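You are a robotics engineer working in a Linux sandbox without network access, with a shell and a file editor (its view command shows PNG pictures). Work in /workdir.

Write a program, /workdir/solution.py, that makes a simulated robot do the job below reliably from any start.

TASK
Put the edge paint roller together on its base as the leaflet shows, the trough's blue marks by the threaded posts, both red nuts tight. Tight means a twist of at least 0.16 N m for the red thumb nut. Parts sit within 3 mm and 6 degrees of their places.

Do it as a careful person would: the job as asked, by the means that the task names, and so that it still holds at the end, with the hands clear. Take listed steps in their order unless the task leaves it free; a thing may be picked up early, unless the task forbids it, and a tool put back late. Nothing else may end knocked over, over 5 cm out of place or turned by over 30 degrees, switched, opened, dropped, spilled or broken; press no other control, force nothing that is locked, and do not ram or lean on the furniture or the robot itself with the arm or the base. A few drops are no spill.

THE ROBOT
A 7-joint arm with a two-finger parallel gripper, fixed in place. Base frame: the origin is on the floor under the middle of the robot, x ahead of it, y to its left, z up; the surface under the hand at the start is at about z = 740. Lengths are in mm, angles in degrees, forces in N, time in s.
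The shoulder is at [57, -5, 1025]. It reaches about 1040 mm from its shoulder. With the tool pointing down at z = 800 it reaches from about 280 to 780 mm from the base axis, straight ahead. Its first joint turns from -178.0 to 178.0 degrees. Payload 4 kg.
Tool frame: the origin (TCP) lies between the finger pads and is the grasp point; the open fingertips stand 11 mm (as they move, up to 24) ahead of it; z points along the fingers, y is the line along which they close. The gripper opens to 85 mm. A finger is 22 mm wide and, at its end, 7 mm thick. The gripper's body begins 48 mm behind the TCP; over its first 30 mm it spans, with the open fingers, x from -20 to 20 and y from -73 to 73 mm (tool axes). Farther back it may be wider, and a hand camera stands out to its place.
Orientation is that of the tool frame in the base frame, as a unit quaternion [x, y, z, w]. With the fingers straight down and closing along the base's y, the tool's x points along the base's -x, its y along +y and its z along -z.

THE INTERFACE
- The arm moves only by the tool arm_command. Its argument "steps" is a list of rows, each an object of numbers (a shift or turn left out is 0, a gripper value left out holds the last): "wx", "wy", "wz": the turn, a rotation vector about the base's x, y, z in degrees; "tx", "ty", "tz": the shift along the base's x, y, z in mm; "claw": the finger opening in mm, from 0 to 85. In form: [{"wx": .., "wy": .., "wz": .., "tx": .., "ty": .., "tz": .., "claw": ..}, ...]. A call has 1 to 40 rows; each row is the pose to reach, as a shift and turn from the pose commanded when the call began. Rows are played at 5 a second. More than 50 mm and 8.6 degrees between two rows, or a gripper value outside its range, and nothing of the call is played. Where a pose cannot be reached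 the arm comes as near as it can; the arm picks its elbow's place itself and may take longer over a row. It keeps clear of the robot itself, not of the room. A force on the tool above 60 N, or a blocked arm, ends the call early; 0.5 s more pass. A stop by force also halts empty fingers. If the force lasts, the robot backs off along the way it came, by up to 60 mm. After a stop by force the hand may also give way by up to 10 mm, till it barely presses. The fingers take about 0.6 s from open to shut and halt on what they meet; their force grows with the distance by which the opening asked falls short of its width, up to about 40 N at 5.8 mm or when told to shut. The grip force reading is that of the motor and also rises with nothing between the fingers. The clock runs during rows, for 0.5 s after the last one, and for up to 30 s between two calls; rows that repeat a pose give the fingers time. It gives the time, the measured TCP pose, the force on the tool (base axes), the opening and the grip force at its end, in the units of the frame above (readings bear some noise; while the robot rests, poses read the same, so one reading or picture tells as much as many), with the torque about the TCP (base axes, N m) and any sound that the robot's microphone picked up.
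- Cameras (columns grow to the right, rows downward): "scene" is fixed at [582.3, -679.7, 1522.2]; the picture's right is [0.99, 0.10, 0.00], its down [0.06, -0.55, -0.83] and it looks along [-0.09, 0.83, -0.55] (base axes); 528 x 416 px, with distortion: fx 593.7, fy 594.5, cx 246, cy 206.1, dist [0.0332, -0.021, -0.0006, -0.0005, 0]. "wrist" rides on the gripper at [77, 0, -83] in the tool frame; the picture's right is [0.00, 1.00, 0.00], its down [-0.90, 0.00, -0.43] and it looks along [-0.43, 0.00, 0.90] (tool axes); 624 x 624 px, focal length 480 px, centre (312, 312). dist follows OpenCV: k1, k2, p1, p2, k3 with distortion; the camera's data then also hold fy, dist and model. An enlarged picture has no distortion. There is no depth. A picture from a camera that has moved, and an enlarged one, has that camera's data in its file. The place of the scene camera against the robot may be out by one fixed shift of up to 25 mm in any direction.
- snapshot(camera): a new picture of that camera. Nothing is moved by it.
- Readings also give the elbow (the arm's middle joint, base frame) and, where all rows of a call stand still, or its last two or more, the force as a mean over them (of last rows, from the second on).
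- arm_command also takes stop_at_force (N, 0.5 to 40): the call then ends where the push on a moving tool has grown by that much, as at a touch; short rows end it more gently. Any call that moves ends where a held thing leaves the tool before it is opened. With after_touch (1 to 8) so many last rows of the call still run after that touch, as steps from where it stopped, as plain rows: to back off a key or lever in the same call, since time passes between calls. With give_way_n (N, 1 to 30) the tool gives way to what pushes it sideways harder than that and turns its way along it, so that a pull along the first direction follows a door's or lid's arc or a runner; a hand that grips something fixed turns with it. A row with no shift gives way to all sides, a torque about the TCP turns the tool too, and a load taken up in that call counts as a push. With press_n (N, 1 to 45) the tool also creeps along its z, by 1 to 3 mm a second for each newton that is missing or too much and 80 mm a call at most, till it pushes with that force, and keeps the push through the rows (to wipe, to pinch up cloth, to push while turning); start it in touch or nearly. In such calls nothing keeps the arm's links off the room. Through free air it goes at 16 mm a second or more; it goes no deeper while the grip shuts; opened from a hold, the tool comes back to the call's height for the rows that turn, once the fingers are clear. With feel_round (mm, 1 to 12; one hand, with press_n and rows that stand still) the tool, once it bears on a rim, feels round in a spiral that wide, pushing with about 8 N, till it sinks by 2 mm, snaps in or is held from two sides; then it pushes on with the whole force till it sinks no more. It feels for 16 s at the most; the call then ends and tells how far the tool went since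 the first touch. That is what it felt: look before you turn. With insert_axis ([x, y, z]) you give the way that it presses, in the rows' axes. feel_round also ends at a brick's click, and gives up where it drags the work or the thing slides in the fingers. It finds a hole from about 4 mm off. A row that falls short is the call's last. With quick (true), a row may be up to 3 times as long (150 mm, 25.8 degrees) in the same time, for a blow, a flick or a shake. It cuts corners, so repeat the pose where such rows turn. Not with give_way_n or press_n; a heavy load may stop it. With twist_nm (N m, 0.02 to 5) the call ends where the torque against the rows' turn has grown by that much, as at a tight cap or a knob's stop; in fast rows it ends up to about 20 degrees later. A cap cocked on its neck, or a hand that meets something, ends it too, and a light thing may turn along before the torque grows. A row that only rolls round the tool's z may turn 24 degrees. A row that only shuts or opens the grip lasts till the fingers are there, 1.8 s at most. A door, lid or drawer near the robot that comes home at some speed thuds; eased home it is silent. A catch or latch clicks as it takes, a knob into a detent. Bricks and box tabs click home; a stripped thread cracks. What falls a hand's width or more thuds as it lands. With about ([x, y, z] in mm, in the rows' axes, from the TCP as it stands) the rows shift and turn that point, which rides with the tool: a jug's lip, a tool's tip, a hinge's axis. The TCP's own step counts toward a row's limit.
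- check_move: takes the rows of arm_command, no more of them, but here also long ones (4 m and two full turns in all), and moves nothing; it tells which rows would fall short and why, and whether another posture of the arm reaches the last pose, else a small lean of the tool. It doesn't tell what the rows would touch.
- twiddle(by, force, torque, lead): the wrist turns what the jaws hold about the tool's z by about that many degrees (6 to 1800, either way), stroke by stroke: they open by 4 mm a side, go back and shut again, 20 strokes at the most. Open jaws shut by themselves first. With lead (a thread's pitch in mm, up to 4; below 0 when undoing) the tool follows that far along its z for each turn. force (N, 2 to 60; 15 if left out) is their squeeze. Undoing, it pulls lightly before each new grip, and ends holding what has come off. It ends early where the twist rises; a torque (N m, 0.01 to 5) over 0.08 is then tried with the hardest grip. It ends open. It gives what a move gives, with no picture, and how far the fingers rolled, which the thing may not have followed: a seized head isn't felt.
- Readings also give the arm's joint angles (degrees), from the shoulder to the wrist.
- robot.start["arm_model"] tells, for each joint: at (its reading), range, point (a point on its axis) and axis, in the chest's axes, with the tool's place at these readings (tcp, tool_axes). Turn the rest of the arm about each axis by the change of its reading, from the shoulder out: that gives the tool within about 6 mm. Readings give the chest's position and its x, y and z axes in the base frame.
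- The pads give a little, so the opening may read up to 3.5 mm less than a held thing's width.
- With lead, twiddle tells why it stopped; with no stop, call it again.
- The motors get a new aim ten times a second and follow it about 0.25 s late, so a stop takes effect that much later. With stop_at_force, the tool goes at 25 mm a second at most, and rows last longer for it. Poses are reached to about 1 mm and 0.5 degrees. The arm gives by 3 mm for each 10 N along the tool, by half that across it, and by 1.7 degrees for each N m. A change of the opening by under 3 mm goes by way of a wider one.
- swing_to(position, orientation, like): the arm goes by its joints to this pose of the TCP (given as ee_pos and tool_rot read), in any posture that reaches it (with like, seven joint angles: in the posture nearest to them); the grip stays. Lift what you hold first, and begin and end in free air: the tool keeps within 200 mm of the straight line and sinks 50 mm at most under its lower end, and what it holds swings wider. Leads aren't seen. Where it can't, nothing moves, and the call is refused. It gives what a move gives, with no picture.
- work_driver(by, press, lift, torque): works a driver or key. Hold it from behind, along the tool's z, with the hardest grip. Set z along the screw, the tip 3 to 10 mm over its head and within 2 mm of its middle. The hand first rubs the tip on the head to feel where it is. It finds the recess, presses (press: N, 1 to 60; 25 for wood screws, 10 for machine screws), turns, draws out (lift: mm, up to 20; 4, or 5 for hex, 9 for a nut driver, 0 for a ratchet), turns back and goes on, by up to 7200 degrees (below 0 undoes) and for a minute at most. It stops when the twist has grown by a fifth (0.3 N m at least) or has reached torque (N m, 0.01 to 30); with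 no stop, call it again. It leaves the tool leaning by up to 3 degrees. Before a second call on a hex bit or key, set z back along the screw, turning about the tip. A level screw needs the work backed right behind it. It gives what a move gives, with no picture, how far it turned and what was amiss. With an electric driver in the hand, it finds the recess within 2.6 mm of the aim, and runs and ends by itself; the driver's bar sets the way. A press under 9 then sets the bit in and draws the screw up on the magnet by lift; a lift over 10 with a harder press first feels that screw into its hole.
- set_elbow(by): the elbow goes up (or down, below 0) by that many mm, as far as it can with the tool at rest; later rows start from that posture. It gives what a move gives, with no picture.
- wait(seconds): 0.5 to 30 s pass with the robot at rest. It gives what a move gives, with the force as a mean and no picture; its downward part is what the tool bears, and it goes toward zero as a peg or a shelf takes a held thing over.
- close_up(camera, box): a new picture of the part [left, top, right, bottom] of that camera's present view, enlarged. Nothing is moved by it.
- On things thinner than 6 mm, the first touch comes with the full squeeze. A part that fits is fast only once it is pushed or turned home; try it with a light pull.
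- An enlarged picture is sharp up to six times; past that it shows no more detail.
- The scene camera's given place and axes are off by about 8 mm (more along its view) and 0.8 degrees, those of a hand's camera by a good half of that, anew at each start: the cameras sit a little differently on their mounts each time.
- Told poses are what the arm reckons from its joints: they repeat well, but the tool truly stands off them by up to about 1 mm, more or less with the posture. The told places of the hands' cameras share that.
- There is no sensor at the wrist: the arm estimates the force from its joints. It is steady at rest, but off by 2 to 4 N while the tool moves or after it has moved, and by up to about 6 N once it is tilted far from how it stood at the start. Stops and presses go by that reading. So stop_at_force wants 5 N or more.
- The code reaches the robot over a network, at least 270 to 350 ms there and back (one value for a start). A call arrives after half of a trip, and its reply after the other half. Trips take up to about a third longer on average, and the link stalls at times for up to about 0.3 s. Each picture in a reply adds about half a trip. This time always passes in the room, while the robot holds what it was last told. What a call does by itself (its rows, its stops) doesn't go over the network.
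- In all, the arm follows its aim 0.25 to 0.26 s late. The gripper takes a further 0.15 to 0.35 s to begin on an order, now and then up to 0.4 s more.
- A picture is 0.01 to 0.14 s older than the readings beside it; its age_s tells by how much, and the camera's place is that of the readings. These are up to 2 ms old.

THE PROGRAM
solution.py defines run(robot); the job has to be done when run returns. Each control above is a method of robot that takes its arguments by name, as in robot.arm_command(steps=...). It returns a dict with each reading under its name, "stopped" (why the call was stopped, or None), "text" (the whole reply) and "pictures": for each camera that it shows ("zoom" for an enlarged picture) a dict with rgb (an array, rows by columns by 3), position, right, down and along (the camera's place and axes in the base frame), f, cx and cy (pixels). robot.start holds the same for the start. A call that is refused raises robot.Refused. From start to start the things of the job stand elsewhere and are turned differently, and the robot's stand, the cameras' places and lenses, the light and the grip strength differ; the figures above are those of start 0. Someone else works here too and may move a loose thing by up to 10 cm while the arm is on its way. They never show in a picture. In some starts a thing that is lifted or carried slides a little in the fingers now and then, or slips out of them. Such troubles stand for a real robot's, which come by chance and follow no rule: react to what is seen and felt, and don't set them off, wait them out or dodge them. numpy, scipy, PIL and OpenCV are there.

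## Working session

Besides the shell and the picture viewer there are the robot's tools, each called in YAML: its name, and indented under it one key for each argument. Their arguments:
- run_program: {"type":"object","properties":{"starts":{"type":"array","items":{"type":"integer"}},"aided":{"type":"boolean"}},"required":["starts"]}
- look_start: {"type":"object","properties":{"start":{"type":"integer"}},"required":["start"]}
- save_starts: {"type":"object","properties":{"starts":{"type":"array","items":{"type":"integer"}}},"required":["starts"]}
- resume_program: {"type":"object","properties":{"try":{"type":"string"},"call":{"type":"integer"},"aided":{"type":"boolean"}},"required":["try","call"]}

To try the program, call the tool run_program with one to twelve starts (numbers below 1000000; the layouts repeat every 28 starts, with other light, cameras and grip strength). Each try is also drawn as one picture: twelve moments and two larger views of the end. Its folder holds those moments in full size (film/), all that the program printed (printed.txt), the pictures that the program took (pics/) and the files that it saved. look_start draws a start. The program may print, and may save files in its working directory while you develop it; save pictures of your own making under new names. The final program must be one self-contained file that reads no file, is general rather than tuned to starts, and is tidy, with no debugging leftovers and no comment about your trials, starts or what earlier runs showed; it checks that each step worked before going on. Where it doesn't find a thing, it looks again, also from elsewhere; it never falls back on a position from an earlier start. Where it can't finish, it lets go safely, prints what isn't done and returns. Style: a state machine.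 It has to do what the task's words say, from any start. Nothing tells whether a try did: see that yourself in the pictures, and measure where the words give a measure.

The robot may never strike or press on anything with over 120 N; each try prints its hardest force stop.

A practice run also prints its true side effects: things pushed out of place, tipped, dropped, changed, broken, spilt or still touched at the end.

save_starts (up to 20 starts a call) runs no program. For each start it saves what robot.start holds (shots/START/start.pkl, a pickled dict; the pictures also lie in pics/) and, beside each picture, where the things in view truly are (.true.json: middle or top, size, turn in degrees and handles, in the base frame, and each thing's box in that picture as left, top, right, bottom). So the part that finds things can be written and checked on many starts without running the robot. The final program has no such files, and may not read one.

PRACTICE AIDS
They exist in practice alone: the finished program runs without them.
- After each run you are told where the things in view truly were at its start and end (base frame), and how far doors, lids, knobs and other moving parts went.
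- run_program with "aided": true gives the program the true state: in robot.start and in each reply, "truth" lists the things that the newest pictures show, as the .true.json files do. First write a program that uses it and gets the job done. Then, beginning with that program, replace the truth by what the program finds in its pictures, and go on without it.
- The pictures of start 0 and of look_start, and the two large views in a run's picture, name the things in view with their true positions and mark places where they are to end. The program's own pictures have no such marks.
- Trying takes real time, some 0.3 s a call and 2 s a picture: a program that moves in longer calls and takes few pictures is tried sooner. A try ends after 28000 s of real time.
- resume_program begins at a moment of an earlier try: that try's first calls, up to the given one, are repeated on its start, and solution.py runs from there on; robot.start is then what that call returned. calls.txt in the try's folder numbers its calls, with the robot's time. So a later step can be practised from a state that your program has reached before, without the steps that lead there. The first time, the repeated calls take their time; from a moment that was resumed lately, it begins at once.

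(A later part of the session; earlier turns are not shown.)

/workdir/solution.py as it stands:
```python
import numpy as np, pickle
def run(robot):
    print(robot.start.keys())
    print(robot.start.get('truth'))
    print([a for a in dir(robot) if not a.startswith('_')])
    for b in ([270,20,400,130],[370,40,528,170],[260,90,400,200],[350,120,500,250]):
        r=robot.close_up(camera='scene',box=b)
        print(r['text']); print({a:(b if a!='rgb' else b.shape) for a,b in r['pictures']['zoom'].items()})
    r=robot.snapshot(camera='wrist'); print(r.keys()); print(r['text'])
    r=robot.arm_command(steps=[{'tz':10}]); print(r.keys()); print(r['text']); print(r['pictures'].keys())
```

View /workdir/tmp/a.png

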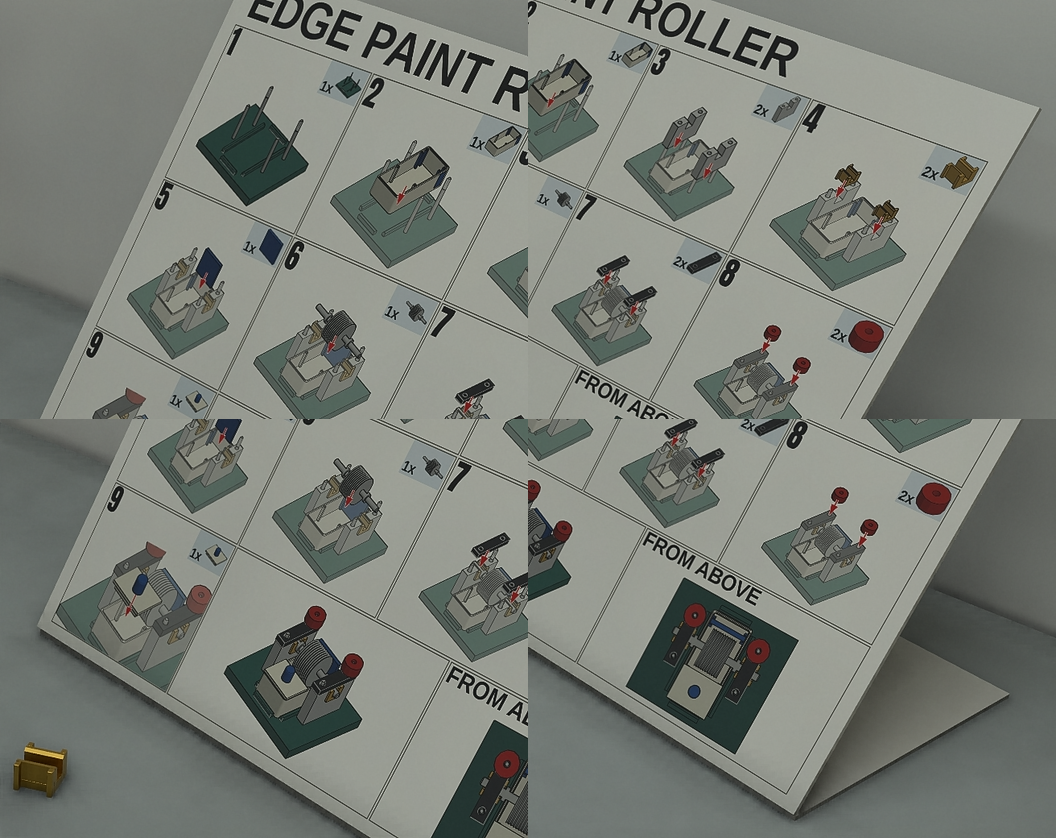

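View /workdir/runs/004_start11/film.png

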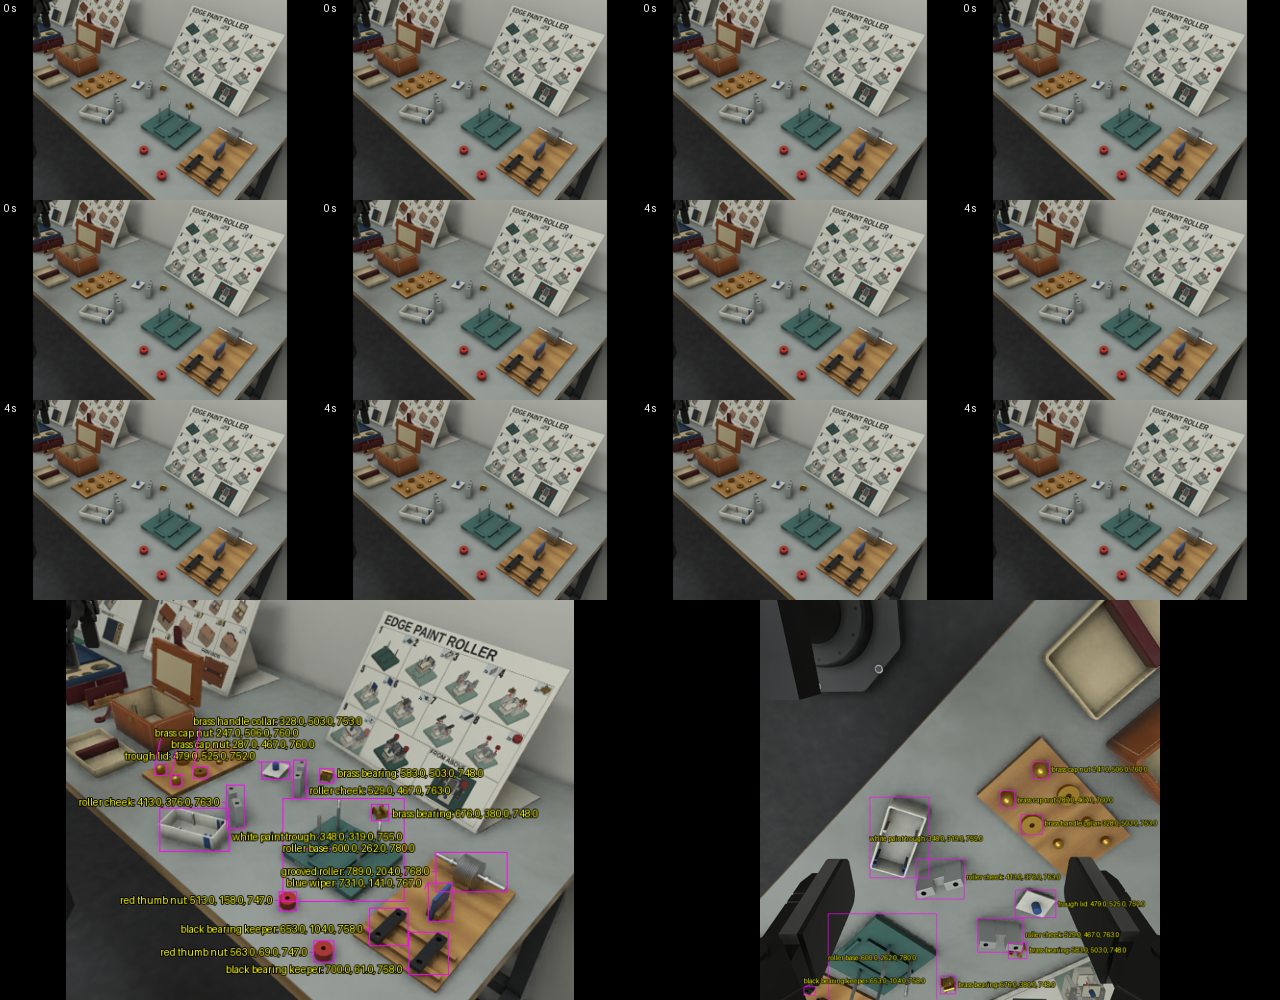

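```bash
cd /workdir; mkdir -p dev; cat > dev/ex_lib.py <<'EOF'
import numpy as np, pickle, time, os
from scipy.spatial.transform import Rotation as Rot
np.set_printoptions(precision=2,suppress=True,linewidth=200)
DOWN=np.diag([-1.,1,-1])
def rz(a): return Rot.from_euler('z',a,degrees=True).as_matrix()
def ry(a): return Rot.from_euler('y',a,degrees=True).as_matrix()
def rx(a): return Rot.from_euler('x',a,degrees=True).as_matrix()
class Arm:
    def __init__(s,robot):
        s.r=robot; s.last=robot.start; s.sync()
    def sync(s):
        s.p=np.array(s.last['ee_pos']); s.R=Rot.from_quat(s.last['tool_rot']).as_matrix()
    def move(s,p,R=None,claw=None,step=40,astep=8,**kw):
        R=s.R if R is None else R
        d=np.array(p)-s.p; w=Rot.from_matrix(R@s.R.T).as_rotvec(degrees=True)
        n=int(max(1,np.ceil(np.linalg.norm(d)/step),np.ceil(np.linalg.norm(w)/astep)))
        rows=[]
        for i in list(range(1,n+1))+[n]:
            row=dict(zip(('tx','ty','tz','wx','wy','wz'),map(float,np.r_[d,w]*i/n)))
            if claw is not None: row['claw']=claw
            rows.append(row)
        s.last=s.r.arm_command(steps=rows,**kw); s.sync()
        return s.last
    def look(s,target,yaw,tilt,dist):
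        R=rz(yaw)@ry(tilt)@DOWN
        ax=np.array([-0.43,0,0.903]); 
        ax=np.array([-np.sin(np.radians(20)),0,np.cos(np.radians(20))])
        p=np.array(target)-R@(np.array([77,0,-83])+ax*dist)
        s.move(p,R); print('look',target,yaw,tilt,'err',s.p-p,s.last['joint angles'],s.last['stopped'])
    def zoom(s,target,rad):
        c=s.p+s.R@np.array([77,0,-82.5]); Rc=s.R@np.array([[0,1,0],[-.903,0,-.43],[-.43,0,.903]]).T
        q=Rc.T@(np.array(target)-c); u=312+479.5*q[:2]/q[2]; h=max(52,479.5*rad/q[2]); h=min(h,312)
        u=np.clip(u,h,624-h)
        return s.r.close_up(camera='wrist',box=[int(u[0]-h),int(u[1]-h),int(u[0]+h),int(u[1]+h)])
EOF
cat dev/ex_lib.py > solution.py; cat >> solution.py <<'EOF'
def run(robot):
    print(os.getcwd(), os.listdir('.'), os.path.exists('/workdir/dev'))
    a=Arm(robot); T=robot.start['truth']; out=[]
    names=['roller base','white paint trough','roller cheek','brass bearing','trough lid','red thumb nut','black bearing keeper','blue wiper','grooved roller']
    for nm in names:
        t=[x for x in T if x['name']==nm][0]
        c=np.array(t['centre']); rad=np.linalg.norm(t['size'])/2*1.1+4
        az=np.degrees(np.arctan2(c[1],c[0]))
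        views=[(az,20),(az,-15),(az+90,-15),(az-90,-15)]
        if nm in('blue wiper','grooved roller','black bearing keeper'): views=[(az,10),(az+30,-20),(az-60,-20),(az,-20)]
        for yaw,tilt in views:
            a.look(c,yaw,tilt,300 if nm=='roller base' else 270)
            t0=time.time()
            r=a.zoom(c,rad); 
            out.append(dict(name=nm,truth=t,p=a.p,R=a.R,pic=r['pictures']['zoom'],q=a.last['joint angles']))
    pickle.dump(out,open('views.pkl','wb'))
EOF
```

```text
(no output)
```

run_program:
  starts: [2]
  aided: true

```text
start 2: the program ran to its end; ended at 106 s after 72 calls; force stops 0; side effects: none; picture: runs/005_start2/film.png
truly, at the start (base frame, mm): roller base middle [508.0, 337.0, 780.0], turned 120.0 degrees; white paint trough middle [320.0, 269.0, 755.0], turned -110.0 degrees; roller cheek middle [415.0, 459.0, 763.0], turned 13.0 degrees; brass bearing middle [253.0, 408.0, 748.0], turned 4.0 degrees; black bearing keeper middle [531.0, 106.0, 758.0], turned -43.0 degrees; roller cheek middle [290.0, 445.0, 763.0], turned -131.0 degrees; brass bearing middle [456.0, 187.0, 748.0], turned -100.0 degrees; black bearing keeper middle [577.0, 62.0, 758.0], turned -43.0 degrees; grooved roller middle [667.0, 204.0, 768.0], turned -43.0 degrees; blue wiper middle [609.0, 143.0, 767.0], turned 47.0 degrees; trough lid middle [400.0, 206.0, 752.0], turned 40.0 degrees; red thumb nut middle [469.0, 45.0, 747.0], turned -80.0 degrees; red thumb nut middle [520.0, 10.0, 747.0], turned -12.0 degrees; roller parts board middle [609.0, 143.0, 750.0], turned -43.0 degrees
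truly, at the end (base frame, mm): roller base middle [508.0, 337.0, 780.0], turned 120.0 degrees; white paint trough middle [320.0, 269.0, 755.0], turned -110.0 degrees; roller cheek middle [415.0, 459.0, 763.0], turned 13.0 degrees; brass bearing middle [253.0, 408.0, 748.0], turned 4.0 degrees; black bearing keeper middle [531.0, 106.0, 758.0], turned -43.0 degrees; roller cheek middle [290.0, 445.0, 763.0], turned -131.0 degrees; brass bearing middle [456.0, 187.0, 748.0], turned -100.0 degrees; black bearing keeper middle [577.0, 62.0, 758.0], turned -43.0 degrees; grooved roller middle [667.0, 204.0, 768.0], turned -43.0 degrees; blue wiper middle [609.0, 143.0, 767.0], turned 47.0 degrees; trough lid middle [400.0, 206.0, 752.0], turned 40.0 degrees; red thumb nut middle [469.0, 45.0, 747.0], turned -80.0 degrees; red thumb nut middle [520.0, 10.0, 747.0], turned -12.0 degrees; roller parts board middle [609.0, 143.0, 750.0], turned -43.0 degrees; leaflet middle [689.0, 451.0, 873.0], turned -44.0 degrees
755 -15 err [139.35 -66.     7.47] [175.3, -50.8, 96.0, 108.3, 54.6, 57.9, 175.3] None
look [400. 206. 752.] 27.248467426644755 20 err [ 0.51 -0.43  0.13] [175.1, -59.1, 106.1, 79.1, 43.2, 97.3, 139.7] None
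look [400. 206. 752.] 27.248467426644755 -15 err [-0.44 -0.08  0.07] [145.3, -35.4, 85.5, 132.6, 58.9, 52.4, 111.7] None
look [400. 206. 752.] 117.24846742664475 -15 err [-20.62   7.16  -0.03] [159.1, -94.4, 44.8, 115.8, 73.2, 117.4, 175.4] None
look [400. 206. 752.] -62.75153257335525 -15 err [  6.72 -18.86   0.77] [175.4, -51.9, 91.2, 113.5, 65.2, 85.6, 42.4] None
look [469.  45. 747.] 5.48068522451359 20 err [ 0.23 -0.6  -0.67] [152.2, -75.5, 82.0, 76.0, 62.1, 114.6, 130.6] None
look [469.  45. 747.] 5.48068522451359 -15 err [-0.06  0.14  1.07] [129.0, -61.1, 70.7, 130.7, 70.7, 81.8, 100.4] None
look [469.  45. 747.] 95.48068522451359 -15 err [-20.74  17.04  -0.53] [135.1, -95.6, 45.3, 114.5, 75.5, 117.5, 175.4] None
look [469.  45. 747.] -84.51931477548641 -15 err [ 0.04 -0.24  0.07] [157.8, -57.9, 93.1, 103.2, 63.6, 94.6, 17.9] None
look [531. 106. 758.] 11.289180653300281 10 err [0.45 0.46 0.31] [157.7, -67.2, 89.3, 75.5, 60.8, 103.6, 135.7] None
look [531. 106. 758.] 41.28918065330028 -20 err [-0.39 -0.56  0.53] [127.4, -72.7, 69.1, 121.4, 75.3, 80.6, 147.0] None
look [531. 106. 758.] -48.71081934669972 -20 err [ 0.04  0.79 -0.67] [167.0, -52.3, 99.2, 104.9, 69.0, 87.4, 45.4] None
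look [531. 106. 758.] 11.289180653300281 -20 err [ 0.2  -1.05  0.33] [136.7, -61.2, 75.4, 126.5, 78.2, 78.4, 103.2] None
look [609. 143. 767.] 13.214297592298085 10 err [-0.45  0.78 -0.49] [171.3, -69.6, 93.3, 49.6, 67.0, 109.7, 149.9] None
look [609. 143. 767.] 43.21429759229808 -20 err [ 0.66 -0.05  0.53] [137.0, -72.3, 74.9, 105.8, 76.9, 80.5, 156.3] None
look [609. 143. 767.] -46.78570240770192 -20 err [-0.45 -0.26  0.33] [173.0, -57.9, 101.0, 88.0, 73.8, 92.5, 57.1] None
look [609. 143. 767.] 13.214297592298085 -20 err [ 0.08 -0.56 -0.17] [144.9, -63.3, 81.3, 111.6, 80.8, 79.5, 113.4] None
look [667. 204. 768.] 17.00609867464495 10 err [-31.2  -17.15  -3.99] [175.3, -69.5, 93.6, 48.3, 70.5, 104.3, 151.3] None
look [667. 204. 768.] 47.006098674644946 -20 err [ 0.15 -0.65  0.43] [148.1, -73.1, 78.9, 91.4, 77.9, 80.8, 164.3] None
look [667. 204. 768.] -42.993901325355054 -20 err [  1.55 -18.15   0.33] [175.3, -64.7, 95.2, 79.9, 83.8, 93.5, 78.2] None
look [667. 204. 768.] 17.00609867464495 -20 err [-0.28  0.09 -0.17] [155.3, -68.3, 82.6, 97.7, 84.7, 83.2, 121.5] None
```

```bash
cd /workdir; ls runs; d=$(ls -d runs/* | tail -1); ls $d; head -c 5000 $d/printed.txt
```

```text
002_start1
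004_start11
005_start2
calls.txt
film
film.png
pics
printed.txt
solution.py
views.pkl
/workdir/runs/005_start2 ['.link', 'solution.py', 'printed.txt', 'pics'] True
look [508. 337. 780.] 33.55973158265853 20 err [ -40.44 -139.91   44.03] [175.3, -58.8, 91.6, 62.5, 53.8, 112.6, 137.5] None
look [508. 337. 780.] 33.55973158265853 -15 err [-0.19 -0.57  0.4 ] [167.4, -55.0, 83.0, 103.5, 67.4, 80.3, 119.7] None
look [508. 337. 780.] 123.55973158265853 -15 err [-50.83   9.71   0.3 ] [175.2, -87.2, 48.2, 90.1, 88.1, 116.6, 175.3] None
look [508. 337. 780.] -56.44026841734147 -15 err [ 19.63 -68.41   0.4 ] [175.4, -54.6, 91.2, 92.9, 68.3, 80.6, 116.0] None
look [320. 269. 755.] 40.0512482736298 20 err [123.84  30.31  42.33] [175.3, -52.2, 94.6, 92.6, 63.8, 78.3, 118.8] None
look [320. 269. 755.] 40.0512482736298 -15 err [-0.63  0.37 -0.13] [160.6, -42.8, 75.5, 135.5, 62.0, 62.8, 100.4] None
look [320. 269. 755.] 130.0512482736298 -15 err [-17.87   1.37  -0.43] [172.2, -94.3, 43.3, 118.1, 69.3, 117.6, 175.6] None
look [320. 269. 755.] -49.9487517263702 -15 err [ 24.27 -35.37   0.77] [175.6, -39.1, 91.7, 124.7, 61.7, 64.6, 79.8] None
look [415. 459. 763.] 47.88202258879407 20 err [-137.39 -212.41  -12.27] [175.4, -38.7, 92.3, 124.6, 61.4, 63.8, 80.6] None
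look [415. 459. 763.] 47.88202258879407 -15 err [ -66.13 -133.03   -6.43] [175.7, -39.8, 91.6, 124.0, 62.1, 65.1, 80.8] None
look [415. 459. 763.] 137.8820225887941 -15 err [-55.57 -50.93  -2.63] [175.3, -70.0, 79.0, 99.0, 69.4, 81.8, 175.4] None
look [415. 459. 763.] -42.11797741120593 -15 err [  30.27 -121.67   -2.13] [175.5, -56.1, 94.1, 100.1, 59.2, 65.9, 171.3] None
look [253. 408. 748.] 58.197029831980245 20 err [125.33 -68.47   8.13] [175.5, -56.2, 94.1, 100.1, 59.2, 66.0, 171.4] None
look [253. 408. 748.] 58.197029831980245 -15 err [144.3   14.05  10.67] [175.2, -52.6, 94.1, 107.0, 59.7, 61.6, 159.9] None
look [253. 408. 748.] 148.19702983198025 -15 err [45.15 -5.2   7.47] [175.4, -62.1, 85.1, 106.4, 63.2, 70.9, 175.2] None
look [253. 408. 748.] -31.802970168019755 -15 err [139.35 -66.     7.47] [175.3, -50.8, 96.0, 108.3, 54.6, 57.9, 175.3] None
look [400. 206. 752.] 27.248467426644755 20 err [ 0.51 -0.43  0.13] [175.1, -59.1, 106.1, 79.1, 43.2, 97.3, 139.7] None
look [400. 206. 752.] 27.248467426644755 -15 err [-0.44 -0.08  0.07] [145.3, -35.4, 85.5, 132.6, 58.9, 52.4, 111.7] None
look [400. 206. 752.] 117.24846742664475 -15 err [-20.62   7.16  -0.03] [159.1, -94.4, 44.8, 115.8, 73.2, 117.4, 175.4] None
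look [400. 206. 752.] -62.75153257335525 -15 err [  6.72 -18.86   0.77] [175.4, -51.9, 91.2, 113.5, 65.2, 85.6, 42.4] None
look [469.  45. 747.] 5.48068522451359 20 err [ 0.23 -0.6  -0.67] [152.2, -75.5, 82.0, 76.0, 62.1, 114.6, 130.6] None
look [469.  45. 747.] 5.48068522451359 -15 err [-0.06  0.14  1.07] [129.0, -61.1, 70.7, 130.7, 70.7, 81.8, 100.4] None
look [469.  45. 747.] 95.48068522451359 -15 err [-20.74  17.04  -0.53] [135.1, -95.6, 45.3, 114.5, 75.5, 117.5, 175.4] None
look [469.  45. 747.] -84.51931477548641 -15 err [ 0.04 -0.24  0.07] [157.8, -57.9, 93.1, 103.2, 63.6, 94.6, 17.9] None
look [531. 106. 758.] 11.289180653300281 10 err [0.45 0.46 0.31] [157.7, -67.2, 89.3, 75.5, 60.8, 103.6, 135.7] None
look [531. 106. 758.] 41.28918065330028 -20 err [-0.39 -0.56  0.53] [127.4, -72.7, 69.1, 121.4, 75.3, 80.6, 147.0] None
look [531. 106. 758.] -48.71081934669972 -20 err [ 0.04  0.79 -0.67] [167.0, -52.3, 99.2, 104.9, 69.0, 87.4, 45.4] None
look [531. 106. 758.] 11.289180653300281 -20 err [ 0.2  -1.05  0.33] [136.7, -61.2, 75.4, 126.5, 78.2, 78.4, 103.2] None
look [609. 143. 767.] 13.214297592298085 10 err [-0.45  0.78 -0.49] [171.3, -69.6, 93.3, 49.6, 67.0, 109.7, 149.9] None
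look [609. 143. 767.] 43.21429759229808 -20 err [ 0.66 -0.05  0.53] [137.0, -72.3, 74.9, 105.8, 76.9, 80.5, 156.3] None
look [609. 143. 767.] -46.78570240770192 -20 err [-0.45 -0.26  0.33] [173.0, -57.9, 101.0, 88.0, 73.8, 92.5, 57.1] None
look [609. 143. 767.] 13.214297592298085 -20 err [ 0.08 -0.56 -0.17] [144.9, -63.3, 81.3, 111.6, 80.8, 79.5, 113.4] None
look [667. 204. 768.] 17.00609867464495 10 err [-31.2  -17.15  -3.99] [175.3, -69.5, 93.6, 48.3, 70.5, 104.3, 151.3] None
look [667. 204. 768.] 47.006098674644946 -20 err [ 0.15 -0.65  0.43] [148.1, -73.1, 78.9, 91.4, 77.9, 80.8, 164.3] None
look [667. 204. 768.] -42.993901325355054 -20 err [  1.55 -18.15   0.33] [175.3, -64.7, 95.2, 79.9, 83.8, 93.5, 78.2] None
look [667. 204. 768.] 17.00609867464495 -20 err [-0.28  0.09 -0.17] [155.3, -68.3, 82.6, 97.7, 84.7, 83.2, 121.5] None
```

```bash
cd /workdir; python3 - <<'EOF'
import json,pickle,numpy as np
for i in range(28):
    d=pickle.load(open(f'/workdir/shots/{i}/start.pkl','rb'))
    print(i,d['joint angles'],d['chest position'])
import cv2
v=pickle.load(open('runs/005_start2/views.pkl','rb'))
def sheet(idx,fn,cols=3):
    ims=[v[i]['pic']['rgb'] for i in idx]
    ims=[cv2.resize(m,(624,624)) for m in ims]
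    while len(ims)%cols: ims.append(ims[0]*0)
    W=np.vstack([np.hstack(ims[i:i+cols]) for i in range(0,len(ims),cols)])
    cv2.imwrite(fn,W[...,::-1])
sheet([1,2,3,5,6,7],'tmp/a.png')
EOF
```

```text
0 [-29.7, 24.1, -68.5, 80.3, 22.3, 90.4, 143.3] [0.1, -0.1, 1024.7]
1 [48.1, 16.0, -2.4, 89.2, 0.7, 74.9, 129.5] [0.2, 0.1, 1024.7]
2 [122.0, -36.5, 81.3, 89.6, 36.2, 95.4, 141.2] [0.1, 0.1, 1024.8]
3 [125.2, -43.4, 83.8, 90.5, 43.2, 93.8, 139.9] [0.0, -0.1, 1024.8]
4 [0.0, 22.8, -39.1, 83.8, 14.5, 78.3, 140.2] [-0.0, -0.2, 1024.8]
5 [-32.5, 36.0, -67.4, 82.4, 33.1, 83.2, 145.4] [-0.1, -0.1, 1024.8]
6 [-47.4, 44.6, -96.3, 89.1, 44.5, 95.0, 133.5] [-0.2, -0.1, 1024.6]
7 [71.4, 17.7, 0.7, 83.2, -0.3, 79.0, 109.3] [0.1, -0.1, 1024.8]
8 [-2.3, 12.2, 17.6, 84.6, -3.7, 83.7, -160.0] [-0.0, 0.1, 1024.7]
9 [74.1, 20.7, 0.0, 88.2, 0.0, 71.0, 106.0] [-0.0, 0.0, 1024.8]
10 [-19.5, 24.2, -60.1, 91.1, 21.4, 77.1, 136.7] [-0.0, -0.1, 1024.7]
11 [70.9, 17.4, -0.6, 89.5, 0.2, 73.1, 108.6] [-0.1, -0.1, 1024.9]
12 [76.6, 17.8, 1.2, 78.6, -0.4, 83.6, 104.6] [0.1, 0.0, 1024.8]
13 [-40.3, 33.2, -61.2, 86.8, 29.6, 77.4, 156.8] [-0.2, 0.0, 1024.9]
14 [-34.0, 31.9, -65.5, 83.1, 28.9, 83.3, 148.7] [0.1, 0.1, 1024.9]
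15 [5.3, 15.9, -33.3, 83.6, 8.7, 83.0, 141.4] [0.1, 0.0, 1024.8]
16 [53.5, 14.8, 0.7, 80.3, -0.2, 84.8, 127.2] [-0.1, -0.1, 1024.9]
17 [33.4, 20.2, -9.9, 89.0, 3.6, 71.0, 136.2] [-0.1, 0.0, 1025.0]
18 [-37.5, 24.1, -63.1, 89.3, 21.6, 80.1, 152.7] [0.0, 0.2, 1025.0]
19 [51.4, 15.5, -2.0, 85.1, 0.5, 79.3, 126.7] [-0.1, -0.1, 1025.0]
20 [66.5, 16.9, -2.0, 79.7, 0.6, 83.5, 111.6] [-0.1, -0.1, 1024.7]
21 [19.4, 28.9, 43.8, 80.5, -19.9, 78.5, -155.3] [-0.1, -0.2, 1024.8]
22 [-19.6, 17.2, -56.9, 88.5, 14.5, 82.0, 141.8] [-0.0, -0.1, 1025.0]
23 [-44.3, 34.8, -88.2, 81.2, 35.1, 96.2, 140.9] [-0.1, -0.2, 1024.7]
24 [-31.1, 24.5, -67.9, 83.9, 22.6, 86.6, 143.8] [-0.0, 0.0, 1024.8]
25 [-40.2, 25.1, -83.3, 88.5, 24.8, 88.6, 136.9] [-0.2, 0.0, 1024.8]
26 [-25.9, 32.1, -64.8, 84.3, 29.1, 81.8, 140.4] [0.1, 0.1, 1024.8]
27 [-29.4, 24.5, -65.9, 86.7, 22.4, 83.3, 142.9] [0.2, 0.1, 1024.8]
```

View /workdir/tmp/a.png

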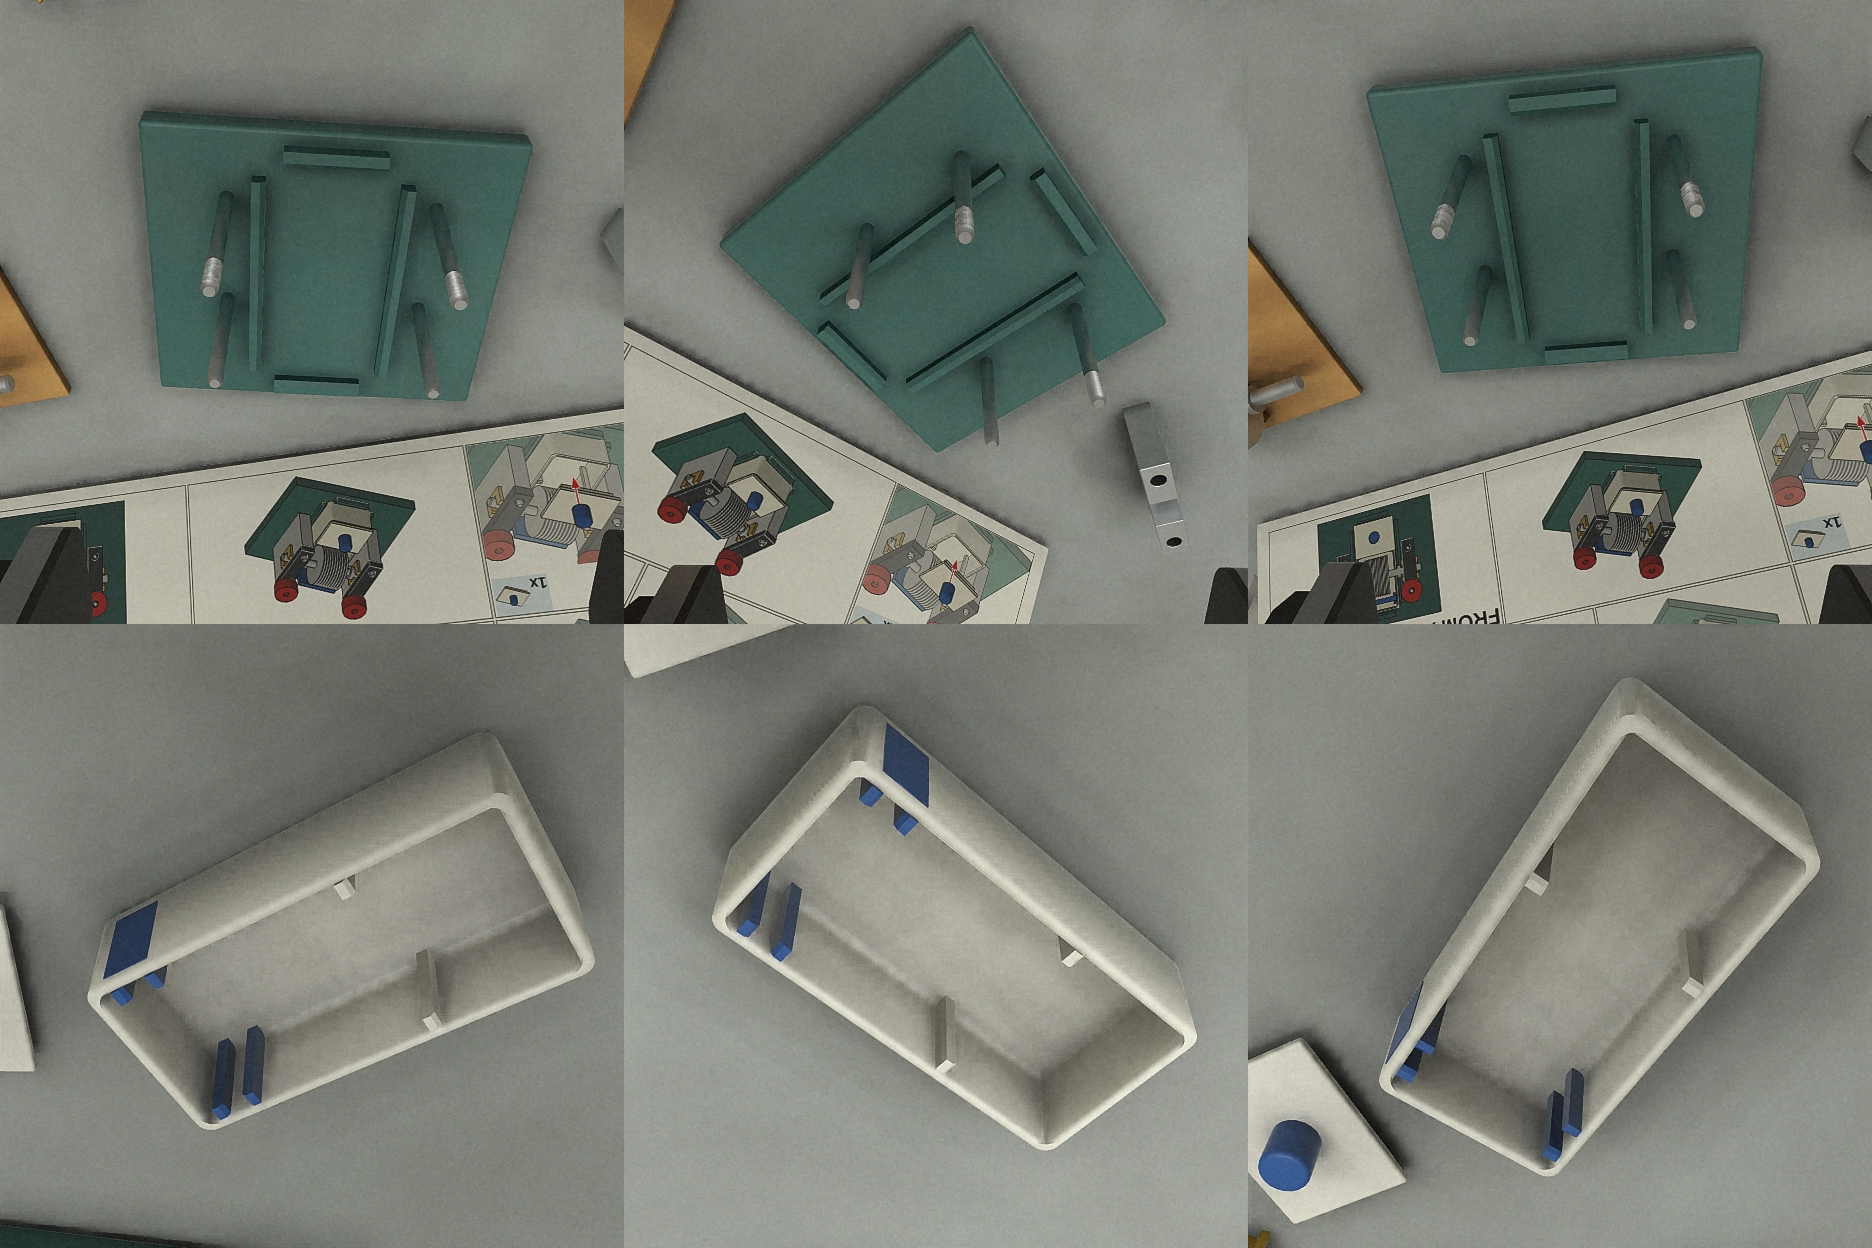

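```bash
cd /workdir; cat >> dev/ex_lib.py <<'EOF'
class Kin:
    def __init__(s,st):
        m=st['arm_model']; C=np.array(st['chest axes']).T; o=np.array(st['chest position'])
        s.q0=np.array(m['at']); s.lim=np.array(m['range']); s.pt=np.array(m['point'])@C.T+o; s.ax=np.array(m['axis'])@C.T
        s.tcp=C@np.array(m['tcp'])+o; s.R0=C@np.array(m['tool_axes']).T
    def fk(s,q):
        R=np.eye(3); t=np.zeros(3); P=[];A=[]
        Rs=Rot.from_rotvec(s.ax*np.radians(q-s.q0)[:,None]).as_matrix()
        for i in range(7):
            P.append(R@s.pt[i]+t); A.append(R@s.ax[i])
            t=t+R@(s.pt[i]-Rs[i]@s.pt[i]); R=R@Rs[i]
        return R@s.tcp+t,R@s.R0,np.array(P),np.array(A)
    def ik(s,p,R,q3=0):
        az=np.degrees(np.arctan2(p[1],p[0]-60))
        q=np.array([az,35,q3,85,0,60,0.])
        _,Rc,_,_=s.fk(q); 
        x=Rc.T@R[:,0]; q[6]=-np.degrees(np.arctan2(x[1],x[0]))
        for it in range(60):
            pc,Rc,P,A=s.fk(q)
            e=np.r_[p-pc,300*Rot.from_matrix(R@Rc.T).as_rotvec()]
            J=np.vstack([np.cross(A,pc-P).T,300*A.T]); J[:,2]=0
            dq=J.T@np.linalg.solve(J@J.T+400*np.eye(6),e)
            q+=np.degrees(dq*min(1,.3/(np.abs(dq).max()+1e-9)))
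        q[6]=(q[6]+180)%360-180
        return q,np.linalg.norm(e)
def swing(a,kin,p,R):
    for q3 in (0,-20,20,-40,40):
        q,e=kin.ik(p,R,q3)
        if abs(q[6])<168: break
    try:
        a.last=a.r.swing_to(position=list(map(float,p)),orientation=list(map(float,Rot.from_matrix(R).as_quat())),like=list(map(float,q))); a.sync()
        print('swing',p,'e %.1f'%e,q,a.last['joint angles'],a.p-p,a.last['clock'])
        return True
    except a.r.Refused as ex:
        print('refused',p,q,e,ex); return False
def lookpose(target,yaw,tilt,dist,off=18):
    R=rz(yaw)@ry(tilt)@DOWN
    ax=np.array([-np.sin(np.radians(off)),0,np.cos(np.radians(off))])
    return np.array(target)-R@(np.array([77,0,-83])+ax*dist),R
EOF
cat dev/ex_lib.py > solution.py; cat >> solution.py <<'EOF'
def run(robot):
    a=Arm(robot); T=robot.start['truth']; out=[]; kin=Kin(robot.start)
    swing(a,kin,np.array([400,200,1000.]),rz(-60)@DOWN)
    names=['roller base','white paint trough','roller cheek','brass bearing','trough lid','red thumb nut','black bearing keeper','blue wiper','grooved roller']
    for nm in names:
        t=[x for x in T if x['name']==nm][-1]
        c=np.array(t['centre']); rad=np.linalg.norm(t['size'])/2*1.0+4
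        az=np.degrees(np.arctan2(c[1],c[0]))
        y0=(t['yaw']-45+45)%90-45+45
        views=[(y0-90,18),(y0,-25),(y0-90,-25),(y0-150,-5),(y0+90,-25),(y0+45,-15)]
        for yaw,tilt in views:
            p,R=lookpose(c,yaw,tilt,260 if nm=='roller base' else 215)
            if not swing(a,kin,p+[0,0,70],R): continue
            a.move(p,R); print(a.last['joint angles'])
            r=a.zoom(c,rad); 
            out.append(dict(name=nm,truth=t,p=a.p,R=a.R,pic=r['pictures']['zoom'],q=a.last['joint angles']))
            a.move(p+[0,0,70],R)
    pickle.dump(out,open('views.pkl','wb'))
EOF
```

```text
(no output)
```

run_program:
  starts: [2]
  aided: true

```text
start 2: the program ran to its end; ended at 554 s after 211 calls; force stops 0; side effects: none; picture: runs/006_start2/film.png
truly, at the start (base frame, mm): roller base middle [508.0, 337.0, 780.0], turned 120.0 degrees; white paint trough middle [320.0, 269.0, 755.0], turned -110.0 degrees; roller cheek middle [415.0, 459.0, 763.0], turned 13.0 degrees; brass bearing middle [253.0, 408.0, 748.0], turned 4.0 degrees; black bearing keeper middle [531.0, 106.0, 758.0], turned -43.0 degrees; roller cheek middle [290.0, 445.0, 763.0], turned -131.0 degrees; brass bearing middle [456.0, 187.0, 748.0], turned -100.0 degrees; black bearing keeper middle [577.0, 62.0, 758.0], turned -43.0 degrees; grooved roller middle [667.0, 204.0, 768.0], turned -43.0 degrees; blue wiper middle [609.0, 143.0, 767.0], turned 47.0 degrees; trough lid middle [400.0, 206.0, 752.0], turned 40.0 degrees; red thumb nut middle [469.0, 45.0, 747.0], turned -80.0 degrees; red thumb nut middle [520.0, 10.0, 747.0], turned -12.0 degrees; roller parts board middle [609.0, 143.0, 750.0], turned -43.0 degrees
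truly, at the end (base frame, mm): roller base middle [508.0, 337.0, 780.0], turned 120.0 degrees; white paint trough middle [320.0, 269.0, 755.0], turned -110.0 degrees; roller cheek middle [415.0, 459.0, 763.0], turned 13.0 degrees; brass bearing middle [253.0, 408.0, 748.0], turned 4.0 degrees; black bearing keeper middle [531.0, 106.0, 758.0], turned -43.0 degrees; roller cheek middle [290.0, 445.0, 763.0], turned -131.0 degrees; brass bearing middle [456.0, 187.0, 748.0], turned -100.0 degrees; black bearing keeper middle [577.0, 62.0, 758.0], turned -43.0 degrees; grooved roller middle [667.0, 204.0, 768.0], turned -43.0 degrees; blue wiper middle [609.0, 143.0, 767.0], turned 47.0 degrees; trough lid middle [400.0, 206.0, 752.0], turned 40.0 degrees; red thumb nut middle [469.0, 45.0, 747.0], turned -80.0 degrees; red thumb nut middle [520.0, 10.0, 747.0], turned -12.0 degrees; roller parts board middle [609.0, 143.0, 750.0], turned -43.0 degrees; leaflet middle [689.0, 451.0, 873.0], turned -44.0 degrees
0.08 -0.56] 435.4
[-4.6, 56.4, 1.0, 53.1, -15.7, 91.0, -35.3]
swing [577.74  40.77 948.07] e 0.0 [ -4.51  33.87   0.    80.01 -16.03  68.64 -77.31] [-4.0, 33.7, 0.8, 80.3, -16.5, 68.5, -77.1] [-0.64 -0.17  0.13] 441.8
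[-4.3, 38.7, 0.4, 85.4, -17.8, 59.0, -73.9]
swing [643.8  110.55 949.27] e 0.0 [  3.81  54.39   0.    40.42 -13.14  97.53 132.85] [2.7, 54.6, -3.8, 40.2, -10.3, 97.4, 131.4] [ 0.   -0.25  0.23] 456.6
[3.1, 56.9, -2.1, 48.2, -11.3, 87.4, 134.6]
swing [580.52 112.45 951.56] e 0.0 [   2.01   24.08    0.    100.19  -27.22   40.77 -116.56] [3.5, 24.2, 2.0, 99.9, -28.1, 41.6, -115.8] [-0.12 -0.25  0.04] 473.3
[0.5, 30.4, -2.2, 105.9, -34.5, 29.7, -107.2]
swing [578.45 171.48 951.56] e 0.0 [31.48 31.66  0.   87.   28.78 57.74 90.68] [30.6, 31.6, -1.4, 87.1, 29.6, 57.9, 89.9] [0.05 0.02 0.24] 488.0
[32.4, 36.9, 1.5, 92.2, 31.6, 48.3, 85.2]
swing [609.01 143.06 958.94] e 0.0 [16.8  40.86  0.   63.1   4.42 78.58 59.21] [17.5, 41.1, 1.3, 62.6, 3.7, 79.0, 59.6] [ 0.49 -0.26 -0.14] 493.9
[17.1, 44.1, 0.7, 70.1, 3.9, 68.2, 58.9]
swing [639.55 114.52 951.56] e 0.0 [  1.99  59.22   0.    32.29 -18.12 105.95 -47.34] [2.4, 59.1, 1.8, 32.5, -19.6, 106.0, -46.4] [ 0.15 -0.12  0.24] 503.5
[2.8, 60.9, 2.1, 41.4, -19.0, 95.8, -43.6]
swing [609.74 121.77 957.07] e 0.0 [  4.14  37.61   0.    71.37 -15.86  71.14 -86.99] [4.9, 37.3, 1.2, 71.8, -16.6, 70.8, -86.6] [-0.24  0.03  0.23] 509.9
[4.6, 41.9, 0.7, 77.1, -17.7, 62.0, -83.3]
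refused [701.8  171.55 950.27] [  8.29  69.46   0.     7.85 -15.02 112.25 124.06] 14.74526872250571 it found no way there; nothing moved
swing [638.52 173.45 952.56] e 0.0 [   8.84   31.45    0.     87.23  -22.32   43.41 -127.95] [10.6, 31.4, 2.5, 87.1, -23.9, 43.9, -126.7] [0.38 0.25 0.44] 516.7
[8.3, 36.9, -0.5, 92.4, -28.1, 33.9, -120.8]
swing [636.45 232.48 952.56] e 0.0 [33.63 42.06  0.   67.28 26.55 66.92 93.59] [32.8, 42.2, -1.7, 66.9, 27.7, 67.6, 92.9] [-0.15  0.12  0.34] 532.2
[33.2, 46.3, -0.9, 72.8, 29.6, 58.5, 88.0]
swing [667.01 204.06 959.94] e 0.0 [20.44 54.05  0.   36.61  4.17 92.1  56.59] [20.8, 53.9, 0.7, 36.9, 3.8, 91.9, 56.5] [-0.31 -0.06 -0.24] 538.5
[20.5, 55.8, 0.1, 45.8, 4.0, 81.3, 56.3]
refused [697.55 175.52 952.56] [  6.42  72.23   0.     3.95 -20.87 117.07 -56.89] 28.369073554774086 it found no way there; nothing moved
swing [667.74 182.77 958.07] e 0.0 [  9.39  47.31   0.    52.44 -15.18  78.68 -94.62] [10.0, 47.3, 1.2, 52.5, -16.0, 78.7, -94.4] [ 0.46  0.03 -0.27] 550.8
[9.8, 50.3, 0.8, 59.3, -16.5, 69.5, -91.2]
```

```bash
cd /workdir; cat > dev/util.py <<'EOF'
import cv2,numpy as np,pickle
def sheet(ims,fn,cols=3,size=520):
    ims=[cv2.resize(np.ascontiguousarray(m),(size,int(size*m.shape[0]/m.shape[1])),interpolation=cv2.INTER_AREA) for m in ims]
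    h=max(m.shape[0] for m in ims)
    ims=[np.pad(m,((0,h-m.shape[0]),(0,0),(0,0))) for m in ims]
    while len(ims)%cols: ims.append(ims[0]*0)
    W=np.vstack([np.hstack(ims[i:i+cols]) for i in range(0,len(ims),cols)])
    cv2.imwrite(fn,W[...,::-1])
EOF
python3 - <<'EOF'
import sys; sys.path.insert(0,'dev')
from util import *
v=pickle.load(open('runs/006_start2/views.pkl','rb'))
for k,n in dict(a='roller cheek',b='brass bearing',c='trough lid').items():
    sheet([x['pic']['rgb'] for x in v if x['name']==n],f'tmp/{k}.png',size=460)
EOF
```

```text
(no output)
```

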